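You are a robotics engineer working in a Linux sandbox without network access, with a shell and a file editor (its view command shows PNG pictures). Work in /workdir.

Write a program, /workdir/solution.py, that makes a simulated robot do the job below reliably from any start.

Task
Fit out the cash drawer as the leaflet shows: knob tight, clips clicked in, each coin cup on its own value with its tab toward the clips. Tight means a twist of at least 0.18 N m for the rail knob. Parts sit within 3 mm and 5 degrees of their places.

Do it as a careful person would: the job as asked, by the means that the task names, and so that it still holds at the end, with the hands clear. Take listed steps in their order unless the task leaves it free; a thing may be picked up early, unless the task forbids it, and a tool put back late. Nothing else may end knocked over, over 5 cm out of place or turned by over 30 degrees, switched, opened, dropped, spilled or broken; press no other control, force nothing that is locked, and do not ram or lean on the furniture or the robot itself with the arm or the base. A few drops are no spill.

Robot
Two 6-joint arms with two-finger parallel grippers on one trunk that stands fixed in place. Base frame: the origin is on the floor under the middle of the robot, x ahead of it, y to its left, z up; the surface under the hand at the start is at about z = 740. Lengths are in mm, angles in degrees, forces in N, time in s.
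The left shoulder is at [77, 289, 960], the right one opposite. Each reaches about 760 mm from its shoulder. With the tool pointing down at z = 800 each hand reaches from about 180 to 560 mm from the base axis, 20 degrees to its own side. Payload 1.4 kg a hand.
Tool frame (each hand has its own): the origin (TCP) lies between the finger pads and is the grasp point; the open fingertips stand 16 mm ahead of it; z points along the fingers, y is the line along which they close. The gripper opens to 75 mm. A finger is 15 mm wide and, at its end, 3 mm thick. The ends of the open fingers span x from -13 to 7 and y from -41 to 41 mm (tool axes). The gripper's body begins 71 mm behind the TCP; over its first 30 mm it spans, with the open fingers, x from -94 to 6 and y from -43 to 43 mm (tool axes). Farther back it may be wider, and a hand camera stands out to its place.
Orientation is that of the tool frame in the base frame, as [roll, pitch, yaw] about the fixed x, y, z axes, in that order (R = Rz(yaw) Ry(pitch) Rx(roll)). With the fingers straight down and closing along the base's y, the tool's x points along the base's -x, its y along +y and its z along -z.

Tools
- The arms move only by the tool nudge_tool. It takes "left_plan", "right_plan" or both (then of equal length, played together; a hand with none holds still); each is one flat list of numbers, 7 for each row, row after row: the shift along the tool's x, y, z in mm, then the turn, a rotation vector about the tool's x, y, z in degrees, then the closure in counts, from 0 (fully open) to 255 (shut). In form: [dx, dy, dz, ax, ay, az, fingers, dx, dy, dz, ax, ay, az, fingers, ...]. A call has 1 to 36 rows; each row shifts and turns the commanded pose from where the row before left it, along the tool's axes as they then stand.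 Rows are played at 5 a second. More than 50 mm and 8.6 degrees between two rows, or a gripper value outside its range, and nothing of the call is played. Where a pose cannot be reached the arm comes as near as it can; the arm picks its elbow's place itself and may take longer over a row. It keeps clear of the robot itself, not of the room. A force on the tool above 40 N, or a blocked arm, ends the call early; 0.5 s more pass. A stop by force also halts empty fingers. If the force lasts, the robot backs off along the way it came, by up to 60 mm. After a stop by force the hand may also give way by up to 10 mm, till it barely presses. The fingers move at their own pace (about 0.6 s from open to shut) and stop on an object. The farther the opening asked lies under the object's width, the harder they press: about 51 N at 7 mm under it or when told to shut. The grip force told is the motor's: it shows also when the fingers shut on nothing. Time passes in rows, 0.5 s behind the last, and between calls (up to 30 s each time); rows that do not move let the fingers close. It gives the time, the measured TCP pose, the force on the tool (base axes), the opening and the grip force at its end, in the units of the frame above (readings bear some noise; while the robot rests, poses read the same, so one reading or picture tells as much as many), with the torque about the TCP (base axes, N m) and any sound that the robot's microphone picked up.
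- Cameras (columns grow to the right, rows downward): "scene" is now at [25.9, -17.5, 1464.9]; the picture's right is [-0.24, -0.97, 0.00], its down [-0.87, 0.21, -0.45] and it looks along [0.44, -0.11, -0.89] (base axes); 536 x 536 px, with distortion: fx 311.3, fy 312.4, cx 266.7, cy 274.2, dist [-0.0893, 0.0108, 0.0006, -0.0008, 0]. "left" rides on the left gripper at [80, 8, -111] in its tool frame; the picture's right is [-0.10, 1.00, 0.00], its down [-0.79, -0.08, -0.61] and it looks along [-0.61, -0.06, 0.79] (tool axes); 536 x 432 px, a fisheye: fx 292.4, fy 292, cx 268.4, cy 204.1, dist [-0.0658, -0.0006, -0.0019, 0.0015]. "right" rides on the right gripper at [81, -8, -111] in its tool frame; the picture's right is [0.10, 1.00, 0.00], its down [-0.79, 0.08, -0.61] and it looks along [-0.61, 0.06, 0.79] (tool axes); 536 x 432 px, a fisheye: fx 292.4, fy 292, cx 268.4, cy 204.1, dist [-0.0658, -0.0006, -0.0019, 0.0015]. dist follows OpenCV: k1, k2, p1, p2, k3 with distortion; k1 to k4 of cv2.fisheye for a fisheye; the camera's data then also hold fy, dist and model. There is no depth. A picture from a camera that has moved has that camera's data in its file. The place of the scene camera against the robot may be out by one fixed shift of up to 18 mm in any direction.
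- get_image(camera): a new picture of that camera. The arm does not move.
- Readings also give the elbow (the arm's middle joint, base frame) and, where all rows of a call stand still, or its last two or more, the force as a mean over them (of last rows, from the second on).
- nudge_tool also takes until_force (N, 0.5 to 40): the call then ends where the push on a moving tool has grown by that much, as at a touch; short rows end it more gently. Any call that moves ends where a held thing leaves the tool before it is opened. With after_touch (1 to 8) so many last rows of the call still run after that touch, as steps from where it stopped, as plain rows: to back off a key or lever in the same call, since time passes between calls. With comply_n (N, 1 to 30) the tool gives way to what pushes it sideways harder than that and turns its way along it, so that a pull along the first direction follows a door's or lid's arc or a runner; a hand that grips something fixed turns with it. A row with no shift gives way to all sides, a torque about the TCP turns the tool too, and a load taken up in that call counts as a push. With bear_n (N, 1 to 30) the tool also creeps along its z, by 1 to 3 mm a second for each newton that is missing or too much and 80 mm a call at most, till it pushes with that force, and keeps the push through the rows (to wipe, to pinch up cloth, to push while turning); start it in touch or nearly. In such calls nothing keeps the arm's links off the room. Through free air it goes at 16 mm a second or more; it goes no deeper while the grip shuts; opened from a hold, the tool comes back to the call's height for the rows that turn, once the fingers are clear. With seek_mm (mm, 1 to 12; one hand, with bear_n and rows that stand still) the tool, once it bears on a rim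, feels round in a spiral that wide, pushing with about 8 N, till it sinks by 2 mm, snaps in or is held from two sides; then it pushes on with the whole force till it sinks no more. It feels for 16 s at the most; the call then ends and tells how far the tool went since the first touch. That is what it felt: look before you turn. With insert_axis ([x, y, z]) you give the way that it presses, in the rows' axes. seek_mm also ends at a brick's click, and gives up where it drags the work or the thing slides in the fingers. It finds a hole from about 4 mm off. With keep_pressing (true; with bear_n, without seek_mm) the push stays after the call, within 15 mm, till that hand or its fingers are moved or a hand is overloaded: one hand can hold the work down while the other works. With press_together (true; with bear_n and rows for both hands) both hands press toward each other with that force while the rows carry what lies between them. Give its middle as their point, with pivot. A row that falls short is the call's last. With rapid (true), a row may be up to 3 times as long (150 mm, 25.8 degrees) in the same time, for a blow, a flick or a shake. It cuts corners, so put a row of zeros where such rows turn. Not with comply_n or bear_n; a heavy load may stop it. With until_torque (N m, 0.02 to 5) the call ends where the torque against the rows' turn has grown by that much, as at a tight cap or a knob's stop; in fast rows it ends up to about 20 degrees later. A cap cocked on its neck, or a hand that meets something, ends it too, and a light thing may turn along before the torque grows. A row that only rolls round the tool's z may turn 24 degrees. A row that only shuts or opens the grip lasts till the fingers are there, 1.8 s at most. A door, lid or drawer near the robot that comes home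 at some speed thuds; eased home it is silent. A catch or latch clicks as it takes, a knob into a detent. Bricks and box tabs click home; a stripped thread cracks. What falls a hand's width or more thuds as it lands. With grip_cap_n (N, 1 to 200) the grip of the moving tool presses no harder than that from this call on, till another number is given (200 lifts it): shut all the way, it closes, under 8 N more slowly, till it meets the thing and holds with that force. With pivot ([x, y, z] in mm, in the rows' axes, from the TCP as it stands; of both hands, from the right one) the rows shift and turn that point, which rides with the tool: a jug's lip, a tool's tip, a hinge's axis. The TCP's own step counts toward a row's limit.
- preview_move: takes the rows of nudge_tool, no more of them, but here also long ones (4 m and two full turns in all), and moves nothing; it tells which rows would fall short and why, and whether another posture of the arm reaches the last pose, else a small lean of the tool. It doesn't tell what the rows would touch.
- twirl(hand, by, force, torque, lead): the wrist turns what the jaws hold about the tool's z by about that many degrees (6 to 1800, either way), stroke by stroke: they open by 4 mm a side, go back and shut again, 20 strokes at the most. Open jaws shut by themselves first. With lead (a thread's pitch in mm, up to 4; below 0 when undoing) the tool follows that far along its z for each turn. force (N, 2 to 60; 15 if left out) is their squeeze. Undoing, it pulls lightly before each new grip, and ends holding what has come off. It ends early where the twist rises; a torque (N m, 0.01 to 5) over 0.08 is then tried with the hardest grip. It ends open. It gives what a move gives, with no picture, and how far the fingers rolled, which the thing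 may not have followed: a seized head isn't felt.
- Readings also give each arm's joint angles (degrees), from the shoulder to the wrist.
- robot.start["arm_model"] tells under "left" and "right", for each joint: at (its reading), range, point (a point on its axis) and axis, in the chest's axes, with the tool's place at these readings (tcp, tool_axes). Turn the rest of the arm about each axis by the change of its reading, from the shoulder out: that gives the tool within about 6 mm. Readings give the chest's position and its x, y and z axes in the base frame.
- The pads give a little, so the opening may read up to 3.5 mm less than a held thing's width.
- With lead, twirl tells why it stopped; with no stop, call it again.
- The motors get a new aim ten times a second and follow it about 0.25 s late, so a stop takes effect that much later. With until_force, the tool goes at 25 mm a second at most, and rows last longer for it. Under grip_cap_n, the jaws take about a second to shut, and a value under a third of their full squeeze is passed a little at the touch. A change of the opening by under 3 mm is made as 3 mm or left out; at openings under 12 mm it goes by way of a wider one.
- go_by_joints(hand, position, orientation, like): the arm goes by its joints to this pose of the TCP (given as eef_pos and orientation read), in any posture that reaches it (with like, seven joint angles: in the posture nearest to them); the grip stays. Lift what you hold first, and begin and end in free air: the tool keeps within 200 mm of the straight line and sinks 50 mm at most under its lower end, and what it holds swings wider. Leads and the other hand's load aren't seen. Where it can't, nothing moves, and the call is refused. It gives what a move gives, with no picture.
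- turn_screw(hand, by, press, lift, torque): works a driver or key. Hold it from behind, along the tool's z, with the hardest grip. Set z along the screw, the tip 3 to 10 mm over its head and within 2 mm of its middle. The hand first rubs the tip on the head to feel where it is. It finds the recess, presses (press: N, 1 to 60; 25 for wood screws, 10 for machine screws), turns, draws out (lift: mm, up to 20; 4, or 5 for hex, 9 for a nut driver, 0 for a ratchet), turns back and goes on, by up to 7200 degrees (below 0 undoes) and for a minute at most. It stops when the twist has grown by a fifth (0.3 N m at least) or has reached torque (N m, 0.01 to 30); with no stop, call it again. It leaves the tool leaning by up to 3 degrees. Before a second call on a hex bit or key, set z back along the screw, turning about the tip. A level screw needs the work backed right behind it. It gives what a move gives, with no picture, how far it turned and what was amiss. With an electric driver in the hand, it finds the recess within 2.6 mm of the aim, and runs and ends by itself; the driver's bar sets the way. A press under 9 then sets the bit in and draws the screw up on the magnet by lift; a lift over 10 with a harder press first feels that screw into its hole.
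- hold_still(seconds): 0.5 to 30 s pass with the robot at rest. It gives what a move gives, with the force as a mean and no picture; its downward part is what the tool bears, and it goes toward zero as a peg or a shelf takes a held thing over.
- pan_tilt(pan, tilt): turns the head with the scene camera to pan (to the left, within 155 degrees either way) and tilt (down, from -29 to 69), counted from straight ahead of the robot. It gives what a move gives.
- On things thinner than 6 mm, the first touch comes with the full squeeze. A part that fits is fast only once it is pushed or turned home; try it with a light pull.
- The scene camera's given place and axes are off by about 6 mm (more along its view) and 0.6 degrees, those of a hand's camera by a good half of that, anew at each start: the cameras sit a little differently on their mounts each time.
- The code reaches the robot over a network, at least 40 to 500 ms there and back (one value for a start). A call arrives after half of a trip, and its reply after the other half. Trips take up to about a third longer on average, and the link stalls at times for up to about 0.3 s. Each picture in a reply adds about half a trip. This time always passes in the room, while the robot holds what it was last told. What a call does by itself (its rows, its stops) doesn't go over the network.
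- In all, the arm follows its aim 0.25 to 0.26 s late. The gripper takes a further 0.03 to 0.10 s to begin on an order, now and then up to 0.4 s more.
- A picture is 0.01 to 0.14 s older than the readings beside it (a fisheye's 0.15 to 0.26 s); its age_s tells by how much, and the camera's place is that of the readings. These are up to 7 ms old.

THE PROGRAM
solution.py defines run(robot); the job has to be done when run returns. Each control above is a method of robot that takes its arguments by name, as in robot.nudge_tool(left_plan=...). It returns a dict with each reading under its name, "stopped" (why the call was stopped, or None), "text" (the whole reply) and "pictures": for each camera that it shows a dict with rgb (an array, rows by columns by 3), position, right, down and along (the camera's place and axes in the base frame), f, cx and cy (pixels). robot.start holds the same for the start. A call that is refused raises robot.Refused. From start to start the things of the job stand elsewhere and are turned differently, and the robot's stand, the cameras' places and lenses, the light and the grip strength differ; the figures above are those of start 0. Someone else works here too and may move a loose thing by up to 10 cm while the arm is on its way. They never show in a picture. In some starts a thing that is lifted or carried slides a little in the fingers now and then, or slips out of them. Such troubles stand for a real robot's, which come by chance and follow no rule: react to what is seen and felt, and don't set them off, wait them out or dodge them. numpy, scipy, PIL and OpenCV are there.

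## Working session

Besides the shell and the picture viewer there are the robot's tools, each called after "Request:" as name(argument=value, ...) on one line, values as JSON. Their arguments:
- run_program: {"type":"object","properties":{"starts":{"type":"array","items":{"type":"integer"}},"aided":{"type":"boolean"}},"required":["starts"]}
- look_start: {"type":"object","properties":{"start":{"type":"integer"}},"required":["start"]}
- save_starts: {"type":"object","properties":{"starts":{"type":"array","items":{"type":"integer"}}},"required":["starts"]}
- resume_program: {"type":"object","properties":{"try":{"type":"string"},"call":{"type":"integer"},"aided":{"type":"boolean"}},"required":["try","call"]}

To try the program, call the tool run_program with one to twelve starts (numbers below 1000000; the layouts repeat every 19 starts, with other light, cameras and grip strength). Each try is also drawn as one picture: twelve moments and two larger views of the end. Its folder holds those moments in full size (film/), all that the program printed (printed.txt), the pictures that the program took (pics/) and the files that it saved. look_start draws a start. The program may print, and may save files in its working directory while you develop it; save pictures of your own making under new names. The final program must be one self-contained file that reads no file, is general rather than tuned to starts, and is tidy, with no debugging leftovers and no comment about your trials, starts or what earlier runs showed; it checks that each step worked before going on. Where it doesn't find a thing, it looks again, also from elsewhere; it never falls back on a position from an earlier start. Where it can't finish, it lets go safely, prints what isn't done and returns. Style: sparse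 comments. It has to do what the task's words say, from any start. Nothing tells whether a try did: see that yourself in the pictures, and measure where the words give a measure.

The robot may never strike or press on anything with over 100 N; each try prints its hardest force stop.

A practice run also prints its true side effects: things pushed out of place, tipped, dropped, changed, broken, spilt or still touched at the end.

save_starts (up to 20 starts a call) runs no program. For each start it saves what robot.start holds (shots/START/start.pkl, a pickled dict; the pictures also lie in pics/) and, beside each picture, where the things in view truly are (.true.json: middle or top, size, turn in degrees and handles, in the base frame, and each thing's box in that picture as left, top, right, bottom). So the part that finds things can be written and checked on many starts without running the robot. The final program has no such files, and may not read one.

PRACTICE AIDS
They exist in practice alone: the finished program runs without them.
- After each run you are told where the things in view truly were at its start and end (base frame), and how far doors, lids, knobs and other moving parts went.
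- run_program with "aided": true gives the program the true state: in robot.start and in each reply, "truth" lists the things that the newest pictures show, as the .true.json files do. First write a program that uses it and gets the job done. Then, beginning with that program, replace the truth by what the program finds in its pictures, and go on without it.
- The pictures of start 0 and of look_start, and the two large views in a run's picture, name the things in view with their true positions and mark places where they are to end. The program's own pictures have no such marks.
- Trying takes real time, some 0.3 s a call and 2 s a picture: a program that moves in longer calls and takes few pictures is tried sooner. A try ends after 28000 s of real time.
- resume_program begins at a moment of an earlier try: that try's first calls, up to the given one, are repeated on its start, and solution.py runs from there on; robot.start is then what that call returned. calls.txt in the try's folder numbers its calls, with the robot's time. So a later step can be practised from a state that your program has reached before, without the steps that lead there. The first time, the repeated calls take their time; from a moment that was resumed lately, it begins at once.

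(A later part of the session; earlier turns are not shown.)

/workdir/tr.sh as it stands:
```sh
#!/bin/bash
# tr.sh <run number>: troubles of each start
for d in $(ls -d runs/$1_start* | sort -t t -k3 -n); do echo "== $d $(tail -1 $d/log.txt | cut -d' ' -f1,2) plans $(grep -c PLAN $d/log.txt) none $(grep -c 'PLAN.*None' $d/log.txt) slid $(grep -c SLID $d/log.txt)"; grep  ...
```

Request:
run_program(starts=[29,48,43,44,45,46,47,49,50,54,55,56], aided=true)

```text
start 29: the program ran to its end; ended at 1351 s after 780 calls; force stops 0; side effects: none; picture: runs/043_start29/film.png
truly, at the start (base frame, mm): note divider middle [340.0, 275.0, 774.0], turned -90.0 degrees; note divider middle [340.0, 315.0, 774.0], turned -90.0 degrees; note divider middle [340.0, 355.0, 774.0], turned -90.0 degrees; clip rail middle [425.0, 460.0, 767.0], turned 0.0 degrees; coin cup middle [461.0, -381.0, 778.0], turned -95.0 degrees; coin cup middle [402.0, -189.0, 780.0], turned 89.0 degrees; coin cup middle [473.0, -274.0, 780.0], turned 111.0 degrees; coin cup middle [305.0, -175.0, 780.0], turned -90.0 degrees; coin cup middle [558.0, -324.0, 780.0], turned 1.0 degrees; coin cup middle [580.0, -155.0, 780.0], turned -52.0 degrees; coin cup middle [298.0, -266.0, 780.0], turned 119.0 degrees; coin cup middle [465.0, -175.0, 780.0], turned -90.0 degrees; rail knob middle [335.0, 405.0, 767.0], turned -90.0 degrees; note clip middle [525.0, 404.0, 787.0], turned -90.0 degrees; note clip middle [564.0, 239.0, 760.0], turned -74.0 degrees; note clip middle [479.0, 294.0, 764.0], turned 135.0 degrees
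truly, at the end (base frame, mm): note divider middle [466.0, -15.0, 778.0], turned -90.0 degrees; note divider middle [466.0, 60.0, 778.0], turned -90.0 degrees; note divider middle [465.0, 135.0, 778.0], turned -90.0 degrees; clip rail middle [540.0, 61.0, 803.0], turned -90.0 degrees; coin cup middle [373.0, 172.0, 784.0], turned -89.0 degrees; coin cup middle [373.0, 98.0, 784.0], turned -90.0 degrees; coin cup middle [374.0, 23.0, 784.0], turned -90.0 degrees; coin cup middle [374.0, -54.0, 784.0], turned -89.0 degrees; coin cup middle [321.0, 173.0, 784.0], turned -90.0 degrees; coin cup middle [321.0, 98.0, 784.0], turned -90.0 degrees; coin cup middle [322.0, 23.0, 784.0], turned -90.0 degrees; coin cup middle [323.0, -53.0, 784.0], turned -90.0 degrees; rail knob middle [539.0, 60.0, 821.0], turned 149.0 degrees; note clip middle [503.0, 173.0, 794.0], turned -89.0 degrees; note clip middle [504.0, -52.0, 794.0], turned -90.0 degrees; note clip middle [504.0, 99.0, 794.0], turned -91.0 degrees
The drawer is fitted out.

start 48: the program ran to its end; ended at 1309 s after 669 calls; force stops 0; side effects: none; picture: runs/043_start48/film.png
truly, at the start (base frame, mm): note divider middle [340.0, 275.0, 774.0], turned -90.0 degrees; note divider middle [340.0, 315.0, 774.0], turned -90.0 degrees; note divider middle [340.0, 355.0, 774.0], turned -90.0 degrees; clip rail middle [425.0, 460.0, 767.0], turned 0.0 degrees; coin cup middle [461.0, -381.0, 778.0], turned -95.0 degrees; coin cup middle [402.0, -189.0, 780.0], turned 89.0 degrees; coin cup middle [473.0, -274.0, 780.0], turned 111.0 degrees; coin cup middle [305.0, -175.0, 780.0], turned -90.0 degrees; coin cup middle [558.0, -324.0, 780.0], turned 1.0 degrees; coin cup middle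 [580.0, -155.0, 780.0], turned -52.0 degrees; coin cup middle [298.0, -266.0, 780.0], turned 119.0 degrees; coin cup middle [465.0, -175.0, 780.0], turned -90.0 degrees; rail knob middle [335.0, 405.0, 767.0], turned -90.0 degrees; note clip middle [525.0, 404.0, 787.0], turned -90.0 degrees; note clip middle [564.0, 239.0, 760.0], turned -74.0 degrees; note clip middle [479.0, 294.0, 764.0], turned 135.0 degrees
truly, at the end (base frame, mm): note divider middle [466.0, -16.0, 778.0], turned -90.0 degrees; note divider middle [466.0, 59.0, 778.0], turned -90.0 degrees; note divider middle [466.0, 134.0, 778.0], turned -90.0 degrees; clip rail middle [540.0, 59.0, 803.0], turned -90.0 degrees; coin cup middle [374.0, 172.0, 784.0], turned -89.0 degrees; coin cup middle [374.0, 96.0, 784.0], turned -90.0 degrees; coin cup middle [374.0, 21.0, 784.0], turned -90.0 degrees; coin cup middle [374.0, -53.0, 784.0], turned -90.0 degrees; coin cup middle [323.0, 172.0, 784.0], turned -89.0 degrees; coin cup middle [322.0, 96.0, 784.0], turned -89.0 degrees; coin cup middle [322.0, 22.0, 784.0], turned -90.0 degrees; coin cup middle [323.0, -54.0, 784.0], turned -90.0 degrees; rail knob middle [540.0, 59.0, 821.0], turned 102.0 degrees; note clip middle [504.0, 171.0, 794.0], turned -90.0 degrees; note clip middle [504.0, -54.0, 794.0], turned -90.0 degrees; note clip middle [504.0, 97.0, 794.0], turned -90.0 degrees
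The drawer is fitted out.

start 43: the program ran to its end; ended at 1313 s after 645 calls; force stops 0; side effects: none; picture: runs/043_start43/film.png
truly, at the start (base frame, mm): note divider middle [390.0, 225.0, 774.0], turned -90.0 degrees; note divider middle [390.0, 265.0, 774.0], turned -90.0 degrees; note divider middle [390.0, 305.0, 774.0], turned -90.0 degrees; clip rail middle [475.0, 410.0, 767.0], turned 0.0 degrees; coin cup middle [515.0, -330.0, 780.0], turned -90.0 degrees; coin cup middle [422.0, -232.0, 780.0], turned 75.0 degrees; coin cup middle [658.0, -368.0, 776.0], turned 4.0 degrees; coin cup middle [563.0, -420.0, 780.0], turned -84.0 degrees; coin cup middle [435.0, -330.0, 780.0], turned -90.0 degrees; coin cup middle [461.0, -435.0, 777.0], turned -116.0 degrees; coin cup middle [361.0, -410.0, 780.0], turned 79.0 degrees; coin cup middle [558.0, -219.0, 780.0], turned -92.0 degrees; rail knob middle [407.0, 350.0, 767.0], turned -29.0 degrees; note clip middle [653.0, 109.0, 758.0], turned 6.0 degrees; note clip middle [574.0, 310.0, 787.0], turned -90.0 degrees; note clip middle [575.0, 266.0, 787.0], turned -90.0 degrees
truly, at the end (base frame, mm): note divider middle [518.0, -67.0, 778.0], turned -90.0 degrees; note divider middle [518.0, 9.0, 778.0], turned -90.0 degrees; note divider middle [518.0, 83.0, 778.0], turned -90.0 degrees; clip rail middle [592.0, 8.0, 803.0], turned -90.0 degrees; coin cup middle [517.0, -331.0, 780.0], turned -90.0 degrees; coin cup middle [424.0, -233.0, 780.0], turned 75.0 degrees; coin cup middle [663.0, -369.0, 775.0], turned 0.0 degrees; coin cup middle [565.0, -421.0, 780.0], turned -84.0 degrees; coin cup middle [437.0, -331.0, 780.0], turned -90.0 degrees; coin cup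 middle [463.0, -440.0, 776.0], turned -115.0 degrees; coin cup middle [363.0, -411.0, 780.0], turned 79.0 degrees; coin cup middle [560.0, -220.0, 780.0], turned -92.0 degrees; rail knob middle [592.0, 8.0, 821.0], turned -117.0 degrees; note clip middle [667.0, 127.0, 759.0], turned 175.0 degrees; note clip middle [556.0, 46.0, 794.0], turned -90.0 degrees; note clip middle [556.0, -29.0, 794.0], turned -90.0 degrees
Not done: clip, white cup, grey cup, red cup, blue cup, orange cup, green cup, yellow cup, purple cup

start 44: the program ran to its end; ended at 878 s after 576 calls; force stops 0; side effects: none; picture: runs/043_start44/film.png
truly, at the start (base frame, mm): note divider middle [240.0, 175.0, 774.0], turned -90.0 degrees; note divider middle [240.0, 215.0, 774.0], turned -90.0 degrees; note divider middle [240.0, 255.0, 774.0], turned -90.0 degrees; clip rail middle [325.0, 360.0, 767.0], turned 0.0 degrees; coin cup middle [395.0, -387.0, 780.0], turned -157.0 degrees; coin cup middle [282.0, -314.0, 780.0], turned -130.0 degrees; coin cup middle [432.0, -484.0, 777.0], turned -113.0 degrees; coin cup middle [205.0, -275.0, 780.0], turned -90.0 degrees; coin cup middle [299.0, -523.0, 763.0], turned 174.0 degrees; coin cup middle [479.0, -277.0, 780.0], turned -172.0 degrees; coin cup middle [216.0, -438.0, 780.0], turned -62.0 degrees; coin cup middle [365.0, -275.0, 780.0], turned -90.0 degrees; rail knob middle [235.0, 305.0, 767.0], turned -90.0 degrees; note clip middle [425.0, 304.0, 787.0], turned -90.0 degrees; note clip middle [424.0, 260.0, 787.0], turned -90.0 degrees; note clip middle [425.0, 216.0, 787.0], turned -90.0 degrees
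truly, at the end (base frame, mm): note divider middle [366.0, -115.0, 778.0], turned -90.0 degrees; note divider middle [366.0, -40.0, 778.0], turned -90.0 degrees; note divider middle [366.0, 35.0, 778.0], turned -90.0 degrees; clip rail middle [439.0, -40.0, 803.0], turned -90.0 degrees; coin cup middle [273.0, 72.0, 784.0], turned -90.0 degrees; coin cup middle [274.0, -2.0, 784.0], turned -90.0 degrees; coin cup middle [274.0, -78.0, 784.0], turned -90.0 degrees; coin cup middle [273.0, -152.0, 784.0], turned -91.0 degrees; coin cup middle [221.0, 72.0, 784.0], turned -90.0 degrees; coin cup middle [222.0, -3.0, 784.0], turned -90.0 degrees; coin cup middle [222.0, -77.0, 784.0], turned -90.0 degrees; coin cup middle [223.0, -153.0, 784.0], turned -90.0 degrees; rail knob middle [440.0, -40.0, 821.0], turned -38.0 degrees; note clip middle [404.0, 72.0, 794.0], turned -90.0 degrees; note clip middle [403.0, -2.0, 794.0], turned -90.0 degrees; note clip middle [403.0, -77.0, 794.0], turned -90.0 degrees
The drawer is fitted out.

start 45: the program ran to its end; ended at 1290 s after 707 calls; force stops 0; side effects: none; picture: runs/043_start45/film.png
truly, at the start (base frame, mm): note divider middle [390.0, 175.0, 774.0], turned -90.0 degrees; note divider middle [390.0, 215.0, 774.0], turned -90.0 degrees; note divider middle [390.0, 255.0, 774.0], turned -90.0 degrees; clip rail middle [475.0, 360.0, 767.0], turned 0.0 degrees; coin cup middle [515.0, -380.0, 780.0], turned -90.0 degrees; coin cup middle [440.0, -303.0, 780.0], turned -4.0 degrees; coin cup middle [436.0, -486.0, 776.0], turned 50.0 degrees; coin cup middle [355.0, -275.0, 780.0], turned -90.0 degrees; coin cup middle [394.0, -382.0, 780.0], turned -161.0 degrees; coin cup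 middle [591.0, -307.0, 780.0], turned -73.0 degrees; coin cup middle [613.0, -404.0, 780.0], turned -3.0 degrees; coin cup middle [515.0, -275.0, 780.0], turned -90.0 degrees; rail knob middle [385.0, 305.0, 767.0], turned -90.0 degrees; note clip middle [575.0, 304.0, 787.0], turned -90.0 degrees; note clip middle [574.0, 260.0, 787.0], turned -90.0 degrees; note clip middle [575.0, 216.0, 787.0], turned -90.0 degrees
truly, at the end (base frame, mm): note divider middle [515.0, -115.0, 778.0], turned -90.0 degrees; note divider middle [516.0, -40.0, 778.0], turned -90.0 degrees; note divider middle [516.0, 35.0, 778.0], turned -90.0 degrees; clip rail middle [589.0, -40.0, 803.0], turned -90.0 degrees; coin cup middle [424.0, 74.0, 784.0], turned -90.0 degrees; coin cup middle [424.0, -3.0, 784.0], turned -90.0 degrees; coin cup middle [424.0, -78.0, 784.0], turned -90.0 degrees; coin cup middle [424.0, -154.0, 784.0], turned -90.0 degrees; coin cup middle [372.0, 73.0, 784.0], turned -90.0 degrees; coin cup middle [371.0, -2.0, 784.0], turned -90.0 degrees; coin cup middle [372.0, -77.0, 784.0], turned -90.0 degrees; coin cup middle [373.0, -153.0, 784.0], turned -90.0 degrees; rail knob middle [590.0, -40.0, 821.0], turned -174.0 degrees; note clip middle [553.0, 73.0, 794.0], turned -90.0 degrees; note clip middle [553.0, -3.0, 794.0], turned -90.0 degrees; note clip middle [553.0, -78.0, 794.0], turned -89.0 degrees
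The drawer is fitted out.

start 46: the program ran to its end; ended at 229 s after 127 calls; force stops 0; side effects: none; picture: runs/043_start46/film.png
truly, at the start (base frame, mm): note divider middle [340.0, 125.0, 774.0], turned -90.0 degrees; note divider middle [340.0, 165.0, 774.0], turned -90.0 degrees; note divider middle [340.0, 205.0, 774.0], turned -90.0 degrees; clip rail middle [425.0, 310.0, 767.0], turned 0.0 degrees; coin cup middle [435.0, -532.0, 777.0], turned 22.0 degrees; coin cup middle [385.0, -325.0, 780.0], turned -90.0 degrees; coin cup middle [545.0, -430.0, 780.0], turned -90.0 degrees; coin cup middle [306.0, -304.0, 780.0], turned -52.0 degrees; coin cup middle [385.0, -430.0, 780.0], turned -90.0 degrees; coin cup middle [475.0, -327.0, 780.0], turned -135.0 degrees; coin cup middle [300.0, -483.0, 780.0], turned 126.0 degrees; coin cup middle [604.0, -506.0, 777.0], turned -7.0 degrees; rail knob middle [434.0, 218.0, 767.0], turned 82.0 degrees; note clip middle [525.0, 254.0, 787.0], turned -90.0 degrees; note clip middle [524.0, 210.0, 787.0], turned -90.0 degrees; note clip middle [459.0, 115.0, 764.0], turned -50.0 degrees
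truly, at the end (base frame, mm): note divider middle [465.0, -165.0, 778.0], turned -90.0 degrees; note divider middle [465.0, -90.0, 778.0], turned -90.0 degrees; note divider middle [465.0, -15.0, 778.0], turned -90.0 degrees; clip rail middle [367.0, -283.0, 808.0], turned -88.0 degrees; coin cup middle [435.0, -532.0, 777.0], turned 22.0 degrees; coin cup middle [385.0, -325.0, 780.0], turned -90.0 degrees; coin cup middle [545.0, -430.0, 780.0], turned -90.0 degrees; coin cup middle [306.0, -304.0, 780.0], turned -52.0 degrees; coin cup middle [358.0, -421.0, 780.0], turned -90.0 degrees; coin cup middle [475.0, -327.0, 780.0], turned -135.0 degrees; coin cup middle [300.0, -483.0, 780.0], turned 126.0 degrees; coin cup middle [604.0, -506.0, 777.0], turned -7.0 degrees; note clip middle [525.0, 254.0, 787.0], turned -90.0 degrees; note clip middle [524.0, 210.0, 787.0], turned -90.0 degrees; note clip middle [602.0, -95.0, 759.0], turned 32.0 degrees; cash drawer insert middle [423.0, -90.0, 786.0], turned -90.0 degrees
park: no free way
park: no free way
Not done: rail, knob, clip, clip, clip, clip, white cup, grey cup, red cup, blue cup, orange cup, green cup, yellow cup, purple cup

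start 47: the program ran to its end; ended at 943 s after 562 calls; force stops 1, the hardest at 43 N; side effects: none; picture: runs/043_start47/film.png
truly, at the start (base frame, mm): note divider middle [340.0, 75.0, 774.0], turned -90.0 degrees; note divider middle [340.0, 115.0, 774.0], turned -90.0 degrees; note divider middle [340.0, 155.0, 774.0], turned -90.0 degrees; clip rail middle [425.0, 260.0, 767.0], turned 0.0 degrees; coin cup middle [580.0, -363.0, 780.0], turned -53.0 degrees; coin cup middle [342.0, -581.0, 778.0], turned 85.0 degrees; coin cup middle [567.0, -514.0, 780.0], turned -143.0 degrees; coin cup middle [305.0, -375.0, 780.0], turned -90.0 degrees; coin cup middle [371.0, -455.0, 780.0], turned -92.0 degrees; coin cup middle [455.0, -587.0, 776.0], turned -52.0 degrees; coin cup middle [305.0, -480.0, 780.0], turned -90.0 degrees; coin cup middle [420.0, -350.0, 780.0], turned 118.0 degrees; rail knob middle [295.0, 216.0, 767.0], turned -22.0 degrees; note clip middle [525.0, 204.0, 787.0], turned -90.0 degrees; note clip middle [524.0, 160.0, 787.0], turned -90.0 degrees; note clip middle [525.0, 116.0, 787.0], turned -90.0 degrees
truly, at the end (base frame, mm): note divider middle [466.0, -215.0, 778.0], turned -90.0 degrees; note divider middle [466.0, -139.0, 778.0], turned -90.0 degrees; note divider middle [465.0, -65.0, 778.0], turned -90.0 degrees; clip rail middle [540.0, -140.0, 803.0], turned -90.0 degrees; coin cup middle [374.0, -28.0, 784.0], turned -89.0 degrees; coin cup middle [374.0, -102.0, 784.0], turned -90.0 degrees; coin cup middle [374.0, -177.0, 784.0], turned -90.0 degrees; coin cup middle [373.0, -254.0, 784.0], turned -90.0 degrees; coin cup middle [322.0, -28.0, 784.0], turned -90.0 degrees; coin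 cup middle [322.0, -102.0, 784.0], turned -90.0 degrees; coin cup middle [322.0, -177.0, 784.0], turned -90.0 degrees; coin cup middle [323.0, -252.0, 784.0], turned -90.0 degrees; rail knob middle [540.0, -140.0, 821.0], turned -91.0 degrees; note clip middle [504.0, -27.0, 794.0], turned -90.0 degrees; note clip middle [504.0, -102.0, 794.0], turned -90.0 degrees; note clip middle [504.0, -177.0, 794.0], turned -90.0 degrees
The drawer is fitted out.

start 49: the program ran to its end; ended at 996 s after 559 calls; force stops 0; side effects: none; picture: runs/043_start49/film.png
truly, at the start (base frame, mm): note divider middle [340.0, 225.0, 774.0], turned -90.0 degrees; note divider middle [340.0, 265.0, 774.0], turned -90.0 degrees; note divider middle [340.0, 305.0, 774.0], turned -90.0 degrees; clip rail middle [425.0, 410.0, 767.0], turned 0.0 degrees; coin cup middle [465.0, -330.0, 780.0], turned -90.0 degrees; coin cup middle [550.0, -398.0, 780.0], turned -134.0 degrees; coin cup middle [461.0, -435.0, 777.0], turned -82.0 degrees; coin cup middle [305.0, -225.0, 780.0], turned -90.0 degrees; coin cup middle [385.0, -330.0, 780.0], turned -90.0 degrees; coin cup middle [558.0, -217.0, 780.0], turned 158.0 degrees; coin cup middle [309.0, -371.0, 780.0], turned 108.0 degrees; coin cup middle [415.0, -222.0, 780.0], turned 66.0 degrees; rail knob middle [445.0, 338.0, 767.0], turned 87.0 degrees; note clip middle [525.0, 354.0, 787.0], turned -90.0 degrees; note clip middle [524.0, 310.0, 787.0], turned -90.0 degrees; note clip middle [525.0, 266.0, 787.0], turned -90.0 degrees
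truly, at the end (base frame, mm): note divider middle [466.0, -66.0, 778.0], turned -90.0 degrees; note divider middle [466.0, 9.0, 778.0], turned -90.0 degrees; note divider middle [466.0, 84.0, 778.0], turned -90.0 degrees; clip rail middle [540.0, 9.0, 803.0], turned -90.0 degrees; coin cup middle [375.0, 123.0, 784.0], turned -90.0 degrees; coin cup middle [374.0, 47.0, 784.0], turned -90.0 degrees; coin cup middle [374.0, -29.0, 784.0], turned -90.0 degrees; coin cup middle [375.0, -103.0, 784.0], turned -90.0 degrees; coin cup middle [322.0, 123.0, 784.0], turned -90.0 degrees; coin cup middle [323.0, 47.0, 784.0], turned -90.0 degrees; coin cup middle [323.0, -28.0, 784.0], turned -90.0 degrees; coin cup middle [322.0, -103.0, 784.0], turned -90.0 degrees; rail knob middle [540.0, 9.0, 821.0], turned 27.0 degrees; note clip middle [504.0, 122.0, 794.0], turned -90.0 degrees; note clip middle [504.0, 46.0, 794.0], turned -90.0 degrees; note clip middle [504.0, -28.0, 794.0], turned -90.0 degrees
The drawer is fitted out.

start 50: the program ran to its end; ended at 1052 s after 558 calls; force stops 0; side effects: none; picture: runs/043_start50/film.png
truly, at the start (base frame, mm): note divider middle [290.0, 275.0, 774.0], turned -90.0 degrees; note divider middle [290.0, 315.0, 774.0], turned -90.0 degrees; note divider middle [290.0, 355.0, 774.0], turned -90.0 degrees; clip rail middle [375.0, 460.0, 767.0], turned 0.0 degrees; coin cup middle [526.0, -371.0, 780.0], turned -32.0 degrees; coin cup middle [289.0, -164.0, 780.0], turned -44.0 degrees; coin cup middle [514.0, -274.0, 780.0], turned 58.0 degrees; coin cup middle [255.0, -270.0, 780.0], turned 24.0 degrees; coin cup middle [399.0, -324.0, 780.0], turned 51.0 degrees; coin cup middle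 [503.0, -142.0, 780.0], turned 24.0 degrees; coin cup middle [260.0, -385.0, 777.0], turned 30.0 degrees; coin cup middle [415.0, -175.0, 780.0], turned -90.0 degrees; rail knob middle [593.0, 205.0, 753.0], turned -42.0 degrees; note clip middle [475.0, 404.0, 787.0], turned -90.0 degrees; note clip middle [474.0, 360.0, 787.0], turned -90.0 degrees; note clip middle [475.0, 316.0, 787.0], turned -90.0 degrees
truly, at the end (base frame, mm): note divider middle [415.0, -16.0, 778.0], turned -90.0 degrees; note divider middle [415.0, 59.0, 778.0], turned -90.0 degrees; note divider middle [415.0, 134.0, 778.0], turned -90.0 degrees; clip rail middle [490.0, 59.0, 803.0], turned -90.0 degrees; coin cup middle [323.0, 172.0, 784.0], turned -89.0 degrees; coin cup middle [324.0, 96.0, 784.0], turned -90.0 degrees; coin cup middle [323.0, 22.0, 784.0], turned -90.0 degrees; coin cup middle [322.0, -53.0, 784.0], turned -90.0 degrees; coin cup middle [272.0, 174.0, 784.0], turned -89.0 degrees; coin cup middle [271.0, 98.0, 784.0], turned -91.0 degrees; coin cup middle [272.0, 23.0, 784.0], turned -91.0 degrees; coin cup middle [271.0, -52.0, 784.0], turned -90.0 degrees; rail knob middle [489.0, 59.0, 821.0], turned 91.0 degrees; note clip middle [454.0, 172.0, 794.0], turned -90.0 degrees; note clip middle [454.0, 96.0, 794.0], turned -90.0 degrees; note clip middle [453.0, 21.0, 794.0], turned -90.0 degrees
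The drawer is fitted out.

start 54: the program ran to its end; ended at 905 s after 585 calls; force stops 0; side effects: none; picture: runs/043_start54/film.png
truly, at the start (base frame, mm): note divider middle [240.0, 175.0, 774.0], turned -90.0 degrees; note divider middle [240.0, 215.0, 774.0], turned -90.0 degrees; note divider middle [240.0, 255.0, 774.0], turned -90.0 degrees; clip rail middle [325.0, 360.0, 767.0], turned 0.0 degrees; coin cup middle [365.0, -380.0, 780.0], turned -90.0 degrees; coin cup middle [300.0, -243.0, 780.0], turned 156.0 degrees; coin cup middle [476.0, -401.0, 780.0], turned -36.0 degrees; coin cup middle [205.0, -275.0, 780.0], turned -90.0 degrees; coin cup middle [235.0, -368.0, 780.0], turned 63.0 degrees; coin cup middle [507.0, -251.0, 776.0], turned 49.0 degrees; coin cup middle [279.0, -489.0, 774.0], turned -4.0 degrees; coin cup middle [408.0, -258.0, 780.0], turned -7.0 degrees; rail knob middle [334.0, 254.0, 767.0], turned -46.0 degrees; note clip middle [425.0, 304.0, 787.0], turned -90.0 degrees; note clip middle [424.0, 260.0, 787.0], turned -90.0 degrees; note clip middle [425.0, 216.0, 787.0], turned -90.0 degrees
truly, at the end (base frame, mm): note divider middle [365.0, -115.0, 778.0], turned -90.0 degrees; note divider middle [365.0, -40.0, 778.0], turned -90.0 degrees; note divider middle [365.0, 35.0, 778.0], turned -90.0 degrees; clip rail middle [439.0, -40.0, 803.0], turned -90.0 degrees; coin cup middle [273.0, 72.0, 784.0], turned -90.0 degrees; coin cup middle [273.0, -3.0, 784.0], turned -90.0 degrees; coin cup middle [273.0, -78.0, 784.0], turned -90.0 degrees; coin cup middle [272.0, -153.0, 784.0], turned -90.0 degrees; coin cup middle [220.0, 72.0, 784.0], turned -90.0 degrees; coin cup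 middle [221.0, -3.0, 784.0], turned -90.0 degrees; coin cup middle [221.0, -78.0, 784.0], turned -90.0 degrees; coin cup middle [222.0, -152.0, 784.0], turned -90.0 degrees; rail knob middle [439.0, -40.0, 821.0], turned -96.0 degrees; note clip middle [403.0, 72.0, 794.0], turned -90.0 degrees; note clip middle [403.0, -3.0, 794.0], turned -90.0 degrees; note clip middle [403.0, -78.0, 794.0], turned -90.0 degrees
The drawer is fitted out.

start 55: the program ran to its end; ended at 890 s after 502 calls; force stops 0; side effects: none; picture: runs/043_start55/film.png
truly, at the start (base frame, mm): note divider middle [240.0, 175.0, 774.0], turned -90.0 degrees; note divider middle [240.0, 215.0, 774.0], turned -90.0 degrees; note divider middle [240.0, 255.0, 774.0], turned -90.0 degrees; clip rail middle [325.0, 360.0, 767.0], turned 0.0 degrees; coin cup middle [365.0, -380.0, 780.0], turned -90.0 degrees; coin cup middle [285.0, -275.0, 780.0], turned -90.0 degrees; coin cup middle [472.0, -401.0, 780.0], turned 54.0 degrees; coin cup middle [273.0, -485.0, 777.0], turned -144.0 degrees; coin cup middle [285.0, -380.0, 780.0], turned -90.0 degrees; coin cup middle [477.0, -274.0, 780.0], turned -148.0 degrees; coin cup middle [205.0, -380.0, 780.0], turned -90.0 degrees; coin cup middle [365.0, -275.0, 780.0], turned -90.0 degrees; rail knob middle [294.0, 309.0, 767.0], turned 135.0 degrees; note clip middle [425.0, 304.0, 787.0], turned -90.0 degrees; note clip middle [424.0, 260.0, 787.0], turned -90.0 degrees; note clip middle [425.0, 216.0, 787.0], turned -90.0 degrees
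truly, at the end (base frame, mm): note divider middle [364.0, -115.0, 778.0], turned -90.0 degrees; note divider middle [365.0, -40.0, 778.0], turned -90.0 degrees; note divider middle [365.0, 35.0, 778.0], turned -90.0 degrees; clip rail middle [438.0, -40.0, 803.0], turned -90.0 degrees; coin cup middle [273.0, 73.0, 784.0], turned -91.0 degrees; coin cup middle [273.0, -2.0, 784.0], turned -91.0 degrees; coin cup middle [272.0, -77.0, 784.0], turned -91.0 degrees; coin cup middle [272.0, -152.0, 784.0], turned -91.0 degrees; coin cup middle [220.0, 73.0, 784.0], turned -90.0 degrees; coin cup middle [221.0, -2.0, 784.0], turned -90.0 degrees; coin cup middle [220.0, -77.0, 784.0], turned -90.0 degrees; coin cup middle [221.0, -152.0, 784.0], turned -90.0 degrees; rail knob middle [439.0, -40.0, 821.0], turned 6.0 degrees; note clip middle [402.0, 72.0, 794.0], turned -90.0 degrees; note clip middle [402.0, -3.0, 794.0], turned -90.0 degrees; note clip middle [402.0, -78.0, 794.0], turned -90.0 degrees
The drawer is fitted out.

start 56: the program ran to its end; ended at 900 s after 563 calls; force stops 0; side effects: none; picture: runs/043_start56/film.png
truly, at the start (base frame, mm): note divider middle [290.0, 175.0, 774.0], turned -90.0 degrees; note divider middle [290.0, 215.0, 774.0], turned -90.0 degrees; note divider middle [290.0, 255.0, 774.0], turned -90.0 degrees; clip rail middle [375.0, 360.0, 767.0], turned 0.0 degrees; coin cup middle [508.0, -483.0, 777.0], turned -50.0 degrees; coin cup middle [332.0, -285.0, 780.0], turned 6.0 degrees; coin cup middle [427.0, -370.0, 780.0], turned 136.0 degrees; coin cup middle [255.0, -275.0, 780.0], turned -90.0 degrees; coin cup middle [332.0, -483.0, 777.0], turned -123.0 degrees; coin cup middle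 [536.0, -285.0, 780.0], turned -104.0 degrees; coin cup middle [255.0, -380.0, 780.0], turned -90.0 degrees; coin cup middle [456.0, -247.0, 780.0], turned 177.0 degrees; rail knob middle [311.0, 310.0, 767.0], turned 169.0 degrees; note clip middle [475.0, 304.0, 787.0], turned -90.0 degrees; note clip middle [474.0, 260.0, 787.0], turned -90.0 degrees; note clip middle [475.0, 216.0, 787.0], turned -90.0 degrees
truly, at the end (base frame, mm): note divider middle [415.0, -115.0, 778.0], turned 90.0 degrees; note divider middle [415.0, -40.0, 778.0], turned -90.0 degrees; note divider middle [414.0, 35.0, 778.0], turned -90.0 degrees; clip rail middle [489.0, -40.0, 803.0], turned -90.0 degrees; coin cup middle [323.0, 74.0, 784.0], turned -90.0 degrees; coin cup middle [323.0, -3.0, 784.0], turned -90.0 degrees; coin cup middle [322.0, -78.0, 784.0], turned -90.0 degrees; coin cup middle [322.0, -154.0, 784.0], turned -90.0 degrees; coin cup middle [270.0, 72.0, 784.0], turned -90.0 degrees; coin cup middle [271.0, -3.0, 784.0], turned -90.0 degrees; coin cup middle [271.0, -78.0, 784.0], turned -90.0 degrees; coin cup middle [271.0, -154.0, 784.0], turned -90.0 degrees; rail knob middle [489.0, -40.0, 821.0], turned 112.0 degrees; note clip middle [452.0, 72.0, 794.0], turned -90.0 degrees; note clip middle [453.0, -3.0, 794.0], turned -90.0 degrees; note clip middle [453.0, -78.0, 794.0], turned -90.0 degrees
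The drawer is fitted out.
```

```bash
cd /workdir; ./tr.sh 043 | cut -c1-200 | head -80
```

```text
== runs/043_start29 1347 #779 plans 29 none 0 slid 10
    1x STOP left stopped in row 4 (left hand): the held thing left the tool; the commanded pose is now the measured o  #108
    1x TROUBLE rail it slipped out  #108
    2x TROUBLE clip the other hand can't make it out  #558 #563
    1x TROUBLE clip it has slid in the fingers  #565
== runs/043_start43 1300 #644 plans 24 none 12 slid 0
    1x TROUBLE rail it does not go in  #172
    1x TROUBLE rail the other hand can't make it out  #176
    1x TROUBLE clip the fingers missed it  #550
    12x PLAN clip None  #554 #556 #626 #628
== runs/043_start44 872 #575 plans 19 none 0 slid 4
    1x SOUND heard: thud  #65
    1x STOP left stopped in row 9 (left hand): the held thing left the tool; the commanded pose is now the measured o  #65
    1x TROUBLE divider it slipped out  #65
== runs/043_start45 1284 #706 plans 19 none 0 slid 0
== runs/043_start46 229 #127 plans 5 none 1 slid 1
    1x TROUBLE rail it has slid in the fingers  #123
    1x PLAN rail None  #123
    22x TROUBLE rail no free way  #127 #127 #127 #127
    2x TROUBLE park no free way   #127 #127
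== runs/043_start47 938 #561 plans 23 none 1 slid 3
    1x TROUBLE rail it has slid in the fingers  #117
    1x PLAN rail None  #117
    1x TROUBLE rail it is not in sight  #126
    1x STOP right stopped in row 1 (right hand): the force on the tool passed its limit at 43 N   #320
    1x TROUBLE blue cup it is not in sight  #373
== runs/043_start48 1302 #668 plans 23 none 1 slid 3
    1x TROUBLE clip the fingers missed it  #370
    1x TROUBLE clip no free way  #441
    1x TROUBLE clip the other hand can't make it out  #445
    1x TROUBLE clip it has slid in the fingers  #447
    1x TROUBLE clip out of reach  #452
    1x PLAN clip None  #452
== runs/043_start49 990 #558 plans 18 none 0 slid 2
== runs/043_start50 1046 #557 plans 18 none 0 slid 1
    1x TROUBLE white cup it is not in sight  #441
== runs/043_start54 898 #584 plans 25 none 0 slid 1
    1x STOP right ["right hand out of reach, approached as far as the arm can: row 2 (row 2: the arm would meet the r  #295
    1x TROUBLE blue cup the fingers met something  #297
    1x STOP right stopped in row 5 (right hand): the held thing left the tool; the commanded pose is now the measured  #326
    1x TROUBLE red cup it slipped out  #326
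    1x TROUBLE green cup it does not go in  #521
    1x STOP right ["right hand out of reach, approached as far as the arm can: row 11 (row 11: the arm would meet the  #531
    3x TROUBLE green cup the arm fell short  #532 #534 #536
    1x STOP right ["right hand out of reach, approached as far as the arm can: row 1 (row 1: the arm would meet the r  #533
    1x STOP right ["right hand out of reach, approached as far as the arm can: row 1 (row 1: the arm would meet the r  #535
== runs/043_start55 885 #501 plans 18 none 0 slid 0
    1x STOP right stopped in row 6 (right hand): the held thing left the tool; the commanded pose is now the measured  #471
    1x TROUBLE orange cup it slipped out  #471
== runs/043_start56 895 #562 plans 18 none 0 slid 2
    1x STOP right stopped in row 18 (right hand): the held thing left the tool; the commanded pose is now the measure  #276
    1x TROUBLE stopped in row 18 (right hand): the held thing left the tool; the commanded pose is now the measured o  #278
```

```bash
cd /workdir; wc -l dev/*.py; cat runs/043_start46/printed.txt | tail -20; tail -70 runs/043_start46/log.txt | cut -c1-220
```

```text
    54 dev/a0.py
   248 dev/a1.py
    26 dev/base0.py
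   262 dev/c1.py
    82 dev/dbg.py
    14 dev/e1.py
    25 dev/e10.py
    32 dev/e11.py
    32 dev/e12.py
    15 dev/e13.py
    30 dev/e14.py
    27 dev/e15.py
    26 dev/e2.py
    31 dev/e3.py
    35 dev/e4.py
    55 dev/e5.py
    23 dev/e6.py
    21 dev/e7.py
     8 dev/e8.py
    12 dev/e9.py
   337 dev/g0.py
    26 dev/glyph.py
   121 dev/k0.py
    66 dev/k1.py
    71 dev/k2.py
   133 dev/m0.py
    54 dev/m1.py
    17 dev/main.py
   357 dev/p0.py
   262 dev/s1.py
   237 dev/s2.py
   150 dev/s3.py
   342 dev/v0.py
  3231 total
park: no free way
park: no free way
Not done: rail, knob, clip, clip, clip, clip, white cup, grey cup, red cup, blue cup, orange cup, green cup, yellow cup, purple cup
159 #86 PLAN divider <left c0.15 tilt15 tip[ 0.8 -0.  16.6] y[0. 1. 0.] gap20> -> <left c0.27 tilt15 tip[ 0.8  0.  16.6] y[0. 1. 0.] gap20> goal[39.6 75.   4.3] r[0. 0. 0.]
167 #89 look left [-88.6 296.9  74.4] fix [0.8 0.5 0.2 0.1 0.  0. ] sup 0.72 681 True
167 #89 track divider <1.01 sup0.89 n138 col0.84 bl0.06 sh0.99 [-84.7 295.8  -0.1] r[ 0.4 -0.  -0. ]>
167 #89 track knob <0.96 sup0.86 n30 col0.92 bl0.15 sh0.55 [  8.9 308.3   0. ] r[ 0.  -0.2 -0.6]>
167 #89 take 0.3814034212769979 0.5136795205340325 2
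169 #90 approach 13 [ 0.7  0.5 -0.1 -0.  -0.2 -0. ] [-0.6  1.4  2.8]
170 #91 approach 0 [-0.2  0.8  0.5  0.2  0.2  0. ] [-0.4  0.8  3.6]
171 #92 closed 3.1 3.9
175 #94 look left [30.2 77.1 94.1] fix [ 0.8 -1.1  0.7 -0.1 -0.  -0. ] sup 0.81 665 True
175 #94 held <0.84 sup0.86 n108 col0.90 bl0.31 sh0.83 [30.5 78.1 62.1] r[ 0.4  4.6 -0.2]> change [ 0.1 -0.   0. ] [ 0.1 -0.1 -0. ]
179 #96 look right [-81.  -26.8 239.1] fix [-0.4 -0.9 -1.8 -0.   0.1  0.1] sup 0.80 363 True
179 #96 side <0.91 sup0.70 n109 col0.97 bl0.11 sh0.87 [29.3 78.4 62.3] r[0.5 5.5 0.1]> change [-0.7  0.3 -0. ] [0.1 0.5 0.2]
180 #97 go 50.0 [-7.3  0.   4.5  0. ] is [-8.4  0.4 51.1] F [-2.2  2.2  1.5] M [ 0.2  0.3 -0.2] gap 3.1
180 #98 look left [31.  75.5 91.8] fix [-0.7 -0.5 -1.2  0.1  0.1 -0.1] sup 0.80 663 True
180 #98 held <0.83 sup0.78 n108 col0.91 bl0.26 sh0.83 [32.3 75.8 61.1] r[ 0.4  4.5 -0.3]> change [ 0.1  0.  -0. ] [ 0.2 -0.1 -0.1]
182 #99 go 43.0 [-7.3  0.   4.5  0. ] is [-8.7  2.  38.5] F [-0.8  1.2 -0.7] M [ 0.5  0.3 -0.7] gap 3.1
183 #100 go 32.7 [-7.3  0.   4.5  0. ] is [-5.7 -0.  35. ] F [ 4.4 -3.6  0.5] M [0.3 0.6 0.1] gap 3.1
184 #101 go 28.0 [-7.3  0.   4.5  0. ] is [-6.5 -0.3 30.5] F [ 0.6 -0.7  2.5] M [0.4 0.4 0.1] gap 3.1
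186 #102 go 28.0 [2.7 1.5 4.5 0. ] is [-4.   1.6 28. ] F [-9.9  7.  -0.4] M [ 0.3 -0.3  0.3] gap 3.1
187 #103 go 28.0 [2.7 3.7 4.5 0. ] is [ 1.1  2.1 27.3] F [ 4.  -4.4 -0.4] M [-0.5  0.6  0.2] gap 3.1
188 #104 go 27.6 [2.7 0.4 2.5 0. ] is [ 0.8  1.2 32.2] F [-3.2  2.3  4.2] M [0.7 2.5 0.3] gap 3.1
189 #105 go 27.6 [ 2.7 -0.1  2.5  0.5] is [ 0.6 -0.7 31.9] F [ 7.2 -6.   8.5] M [ 1.2  5.5 -0.2] gap 3.1
191 #106 go 27.6 [2.7 0.3 2.5 0.1] is [ 0.7 -0.7 31.8] F [ 5.9 -4.9  7.9] M [1.1 4.6 0.1] gap 3.1
192 #107 go 27.6 [ 2.7  0.6  2.5 -0.1] is [ 0.5 -0.5 29.5] F [ 2.  -1.2  1.4] M [0.  0.6 0.1] gap 3.1
193 #108 go 19.0 [ 0.7  0.6  0.  -0.1] is [-0.2 -0.6 17.7] F [ 7.5 -4.6 -0.7] M [ 0.   0.8 -0.4] gap 3.1
194 #109 go 8.0 [ 0.7  0.6  0.  -0.1] is [0.8 0.2 9.9] F [-4.3  4.4  0.4] M [ 0.4  0.6 -0.2] gap 3.1
195 #110 go -3.0 [ 0.7  0.6  0.  -0.1] is [ 0.8 -0.2 -0.7] F [ 6.  -4.   4.2] M [ 0.9 -2.   0.1] gap 3.1
197 #113 look left [36.6 75.7 70.9] fix [-0.4  0.3  0.4  0.   0.1  0. ] sup 0.74 741 True
197 #113 sits divider <1.05 sup0.96 n125 col0.94 bl0.14 sh0.91 [40.  74.7  4.3] r[ 0.1  0.3 -0.4]> <1.04 sup0.96 n125 col0.93 bl0.15 sh0.90 [40.1 74.8  4.1] r[ 0.3  0.2 -0.4]> 0.5946543160211522 0.4952854528696585
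197 #113 ===== fit_dividers
197 #113 PLAN rail <left c2.29 tilt53 tip[-15.   0.   5.] y[0. 1. 0.] gap44> -> <left c1.34 tilt53 tip[-15.  -0.   5.] y[0. 1. 0.] gap44> goal[114.5   0.   43.3] r[  0.   0. -90.]
206 #116 look left [-28.6 400.3  63.3] fix [-0.7  0.8  0.3  0.2  0.1 -0.3] sup 0.70 231 True
206 #116 track rail <0.81 sup0.74 n164 col0.87 bl0.15 sh0.38 [  0.7 400.1   7.2] r[ 0.4 -0.3  0.1]>
206 #116 track knob <0.97 sup0.90 n65 col0.92 bl0.18 sh1.00 [  8.3 308.3  -0. ] r[-0.3 -0.2 -0.7]>
206 #116 take 1.1597013886075211 0.09222431853270074 2
208 #117 approach 13 [-0.1 -0.4  0.7  0.1  0.1 -0.1] [0.  0.5 4.6]
208 #118 approach 0 [ 0.6  0.1  0.3  0.1  0.  -0. ] [-0.1  0.1  3.5]
209 #119 closed 27.5 27.8
214 #121 look left [114.3  30.9  92.5] fix [ 0.5 -0.1 -0.1 -0.  -0.2  0.1] sup 0.62 75 True
214 #121 held <0.30 sup0.55 n280 col0.64 bl0.58 sh0.99 [113.9   3.6  78.1] r[  1.1   1.3 -89.5]> change [0. 0. 0.] [0. 0. 0.]
216 #122 go 31.0 [0. 0. 0. 0.] is [-1.1  3.6 27.4] F [-0.4  0.2  1.6] M [ 0.8  0.6 -0.1] gap 27.5
216 #123 look left [115.   30.5  85.4] fix [ 0.1 -0.1 -0.  -0.  -0.1  0. ] sup 0.58 85 True
216 #123 held <0.28 sup0.55 n279 col0.63 bl0.59 sh0.99 [114.9   3.3  70.7] r[  1.2   1.3 -89.6]> change [0. 0. 0.] [0. 0. 0.]
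216 #123 SLID <0.47 sup0.46 n96 col0.82 bl0.29 sh0.28 [113.7  13.   67.4] r[ 38.   36.4 -91.3]> change [-10.2  -1.1  -3.4] [ 2.2 45.6 -7.1]
216 #123 TROUBLE rail it has slid in the fingers
216 #123 PLAN rail None
229 #127 TROUBLE rail no free way
229 #127 TROUBLE rail no free way
229 #127 TROUBLE rail no free way
229 #127 TROUBLE rail no free way
229 #127 TROUBLE rail no free way
229 #127 TROUBLE rail no free way
229 #127 TROUBLE rail no free way
229 #127 TROUBLE rail no free way
229 #127 TROUBLE rail no free way
229 #127 TROUBLE rail no free way
229 #127 TROUBLE rail no free way
229 #127 TROUBLE rail no free way
229 #127 TROUBLE rail no free way
229 #127 TROUBLE rail no free way
229 #127 TROUBLE rail no free way
229 #127 TROUBLE rail no free way
229 #127 TROUBLE rail no free way
229 #127 TROUBLE rail no free way
229 #127 TROUBLE rail no free way
229 #127 TROUBLE rail no free way
229 #127 TROUBLE rail no free way
229 #127 TROUBLE rail no free way
229 #127 TROUBLE park no free way 
229 #127 TROUBLE park no free way 
```

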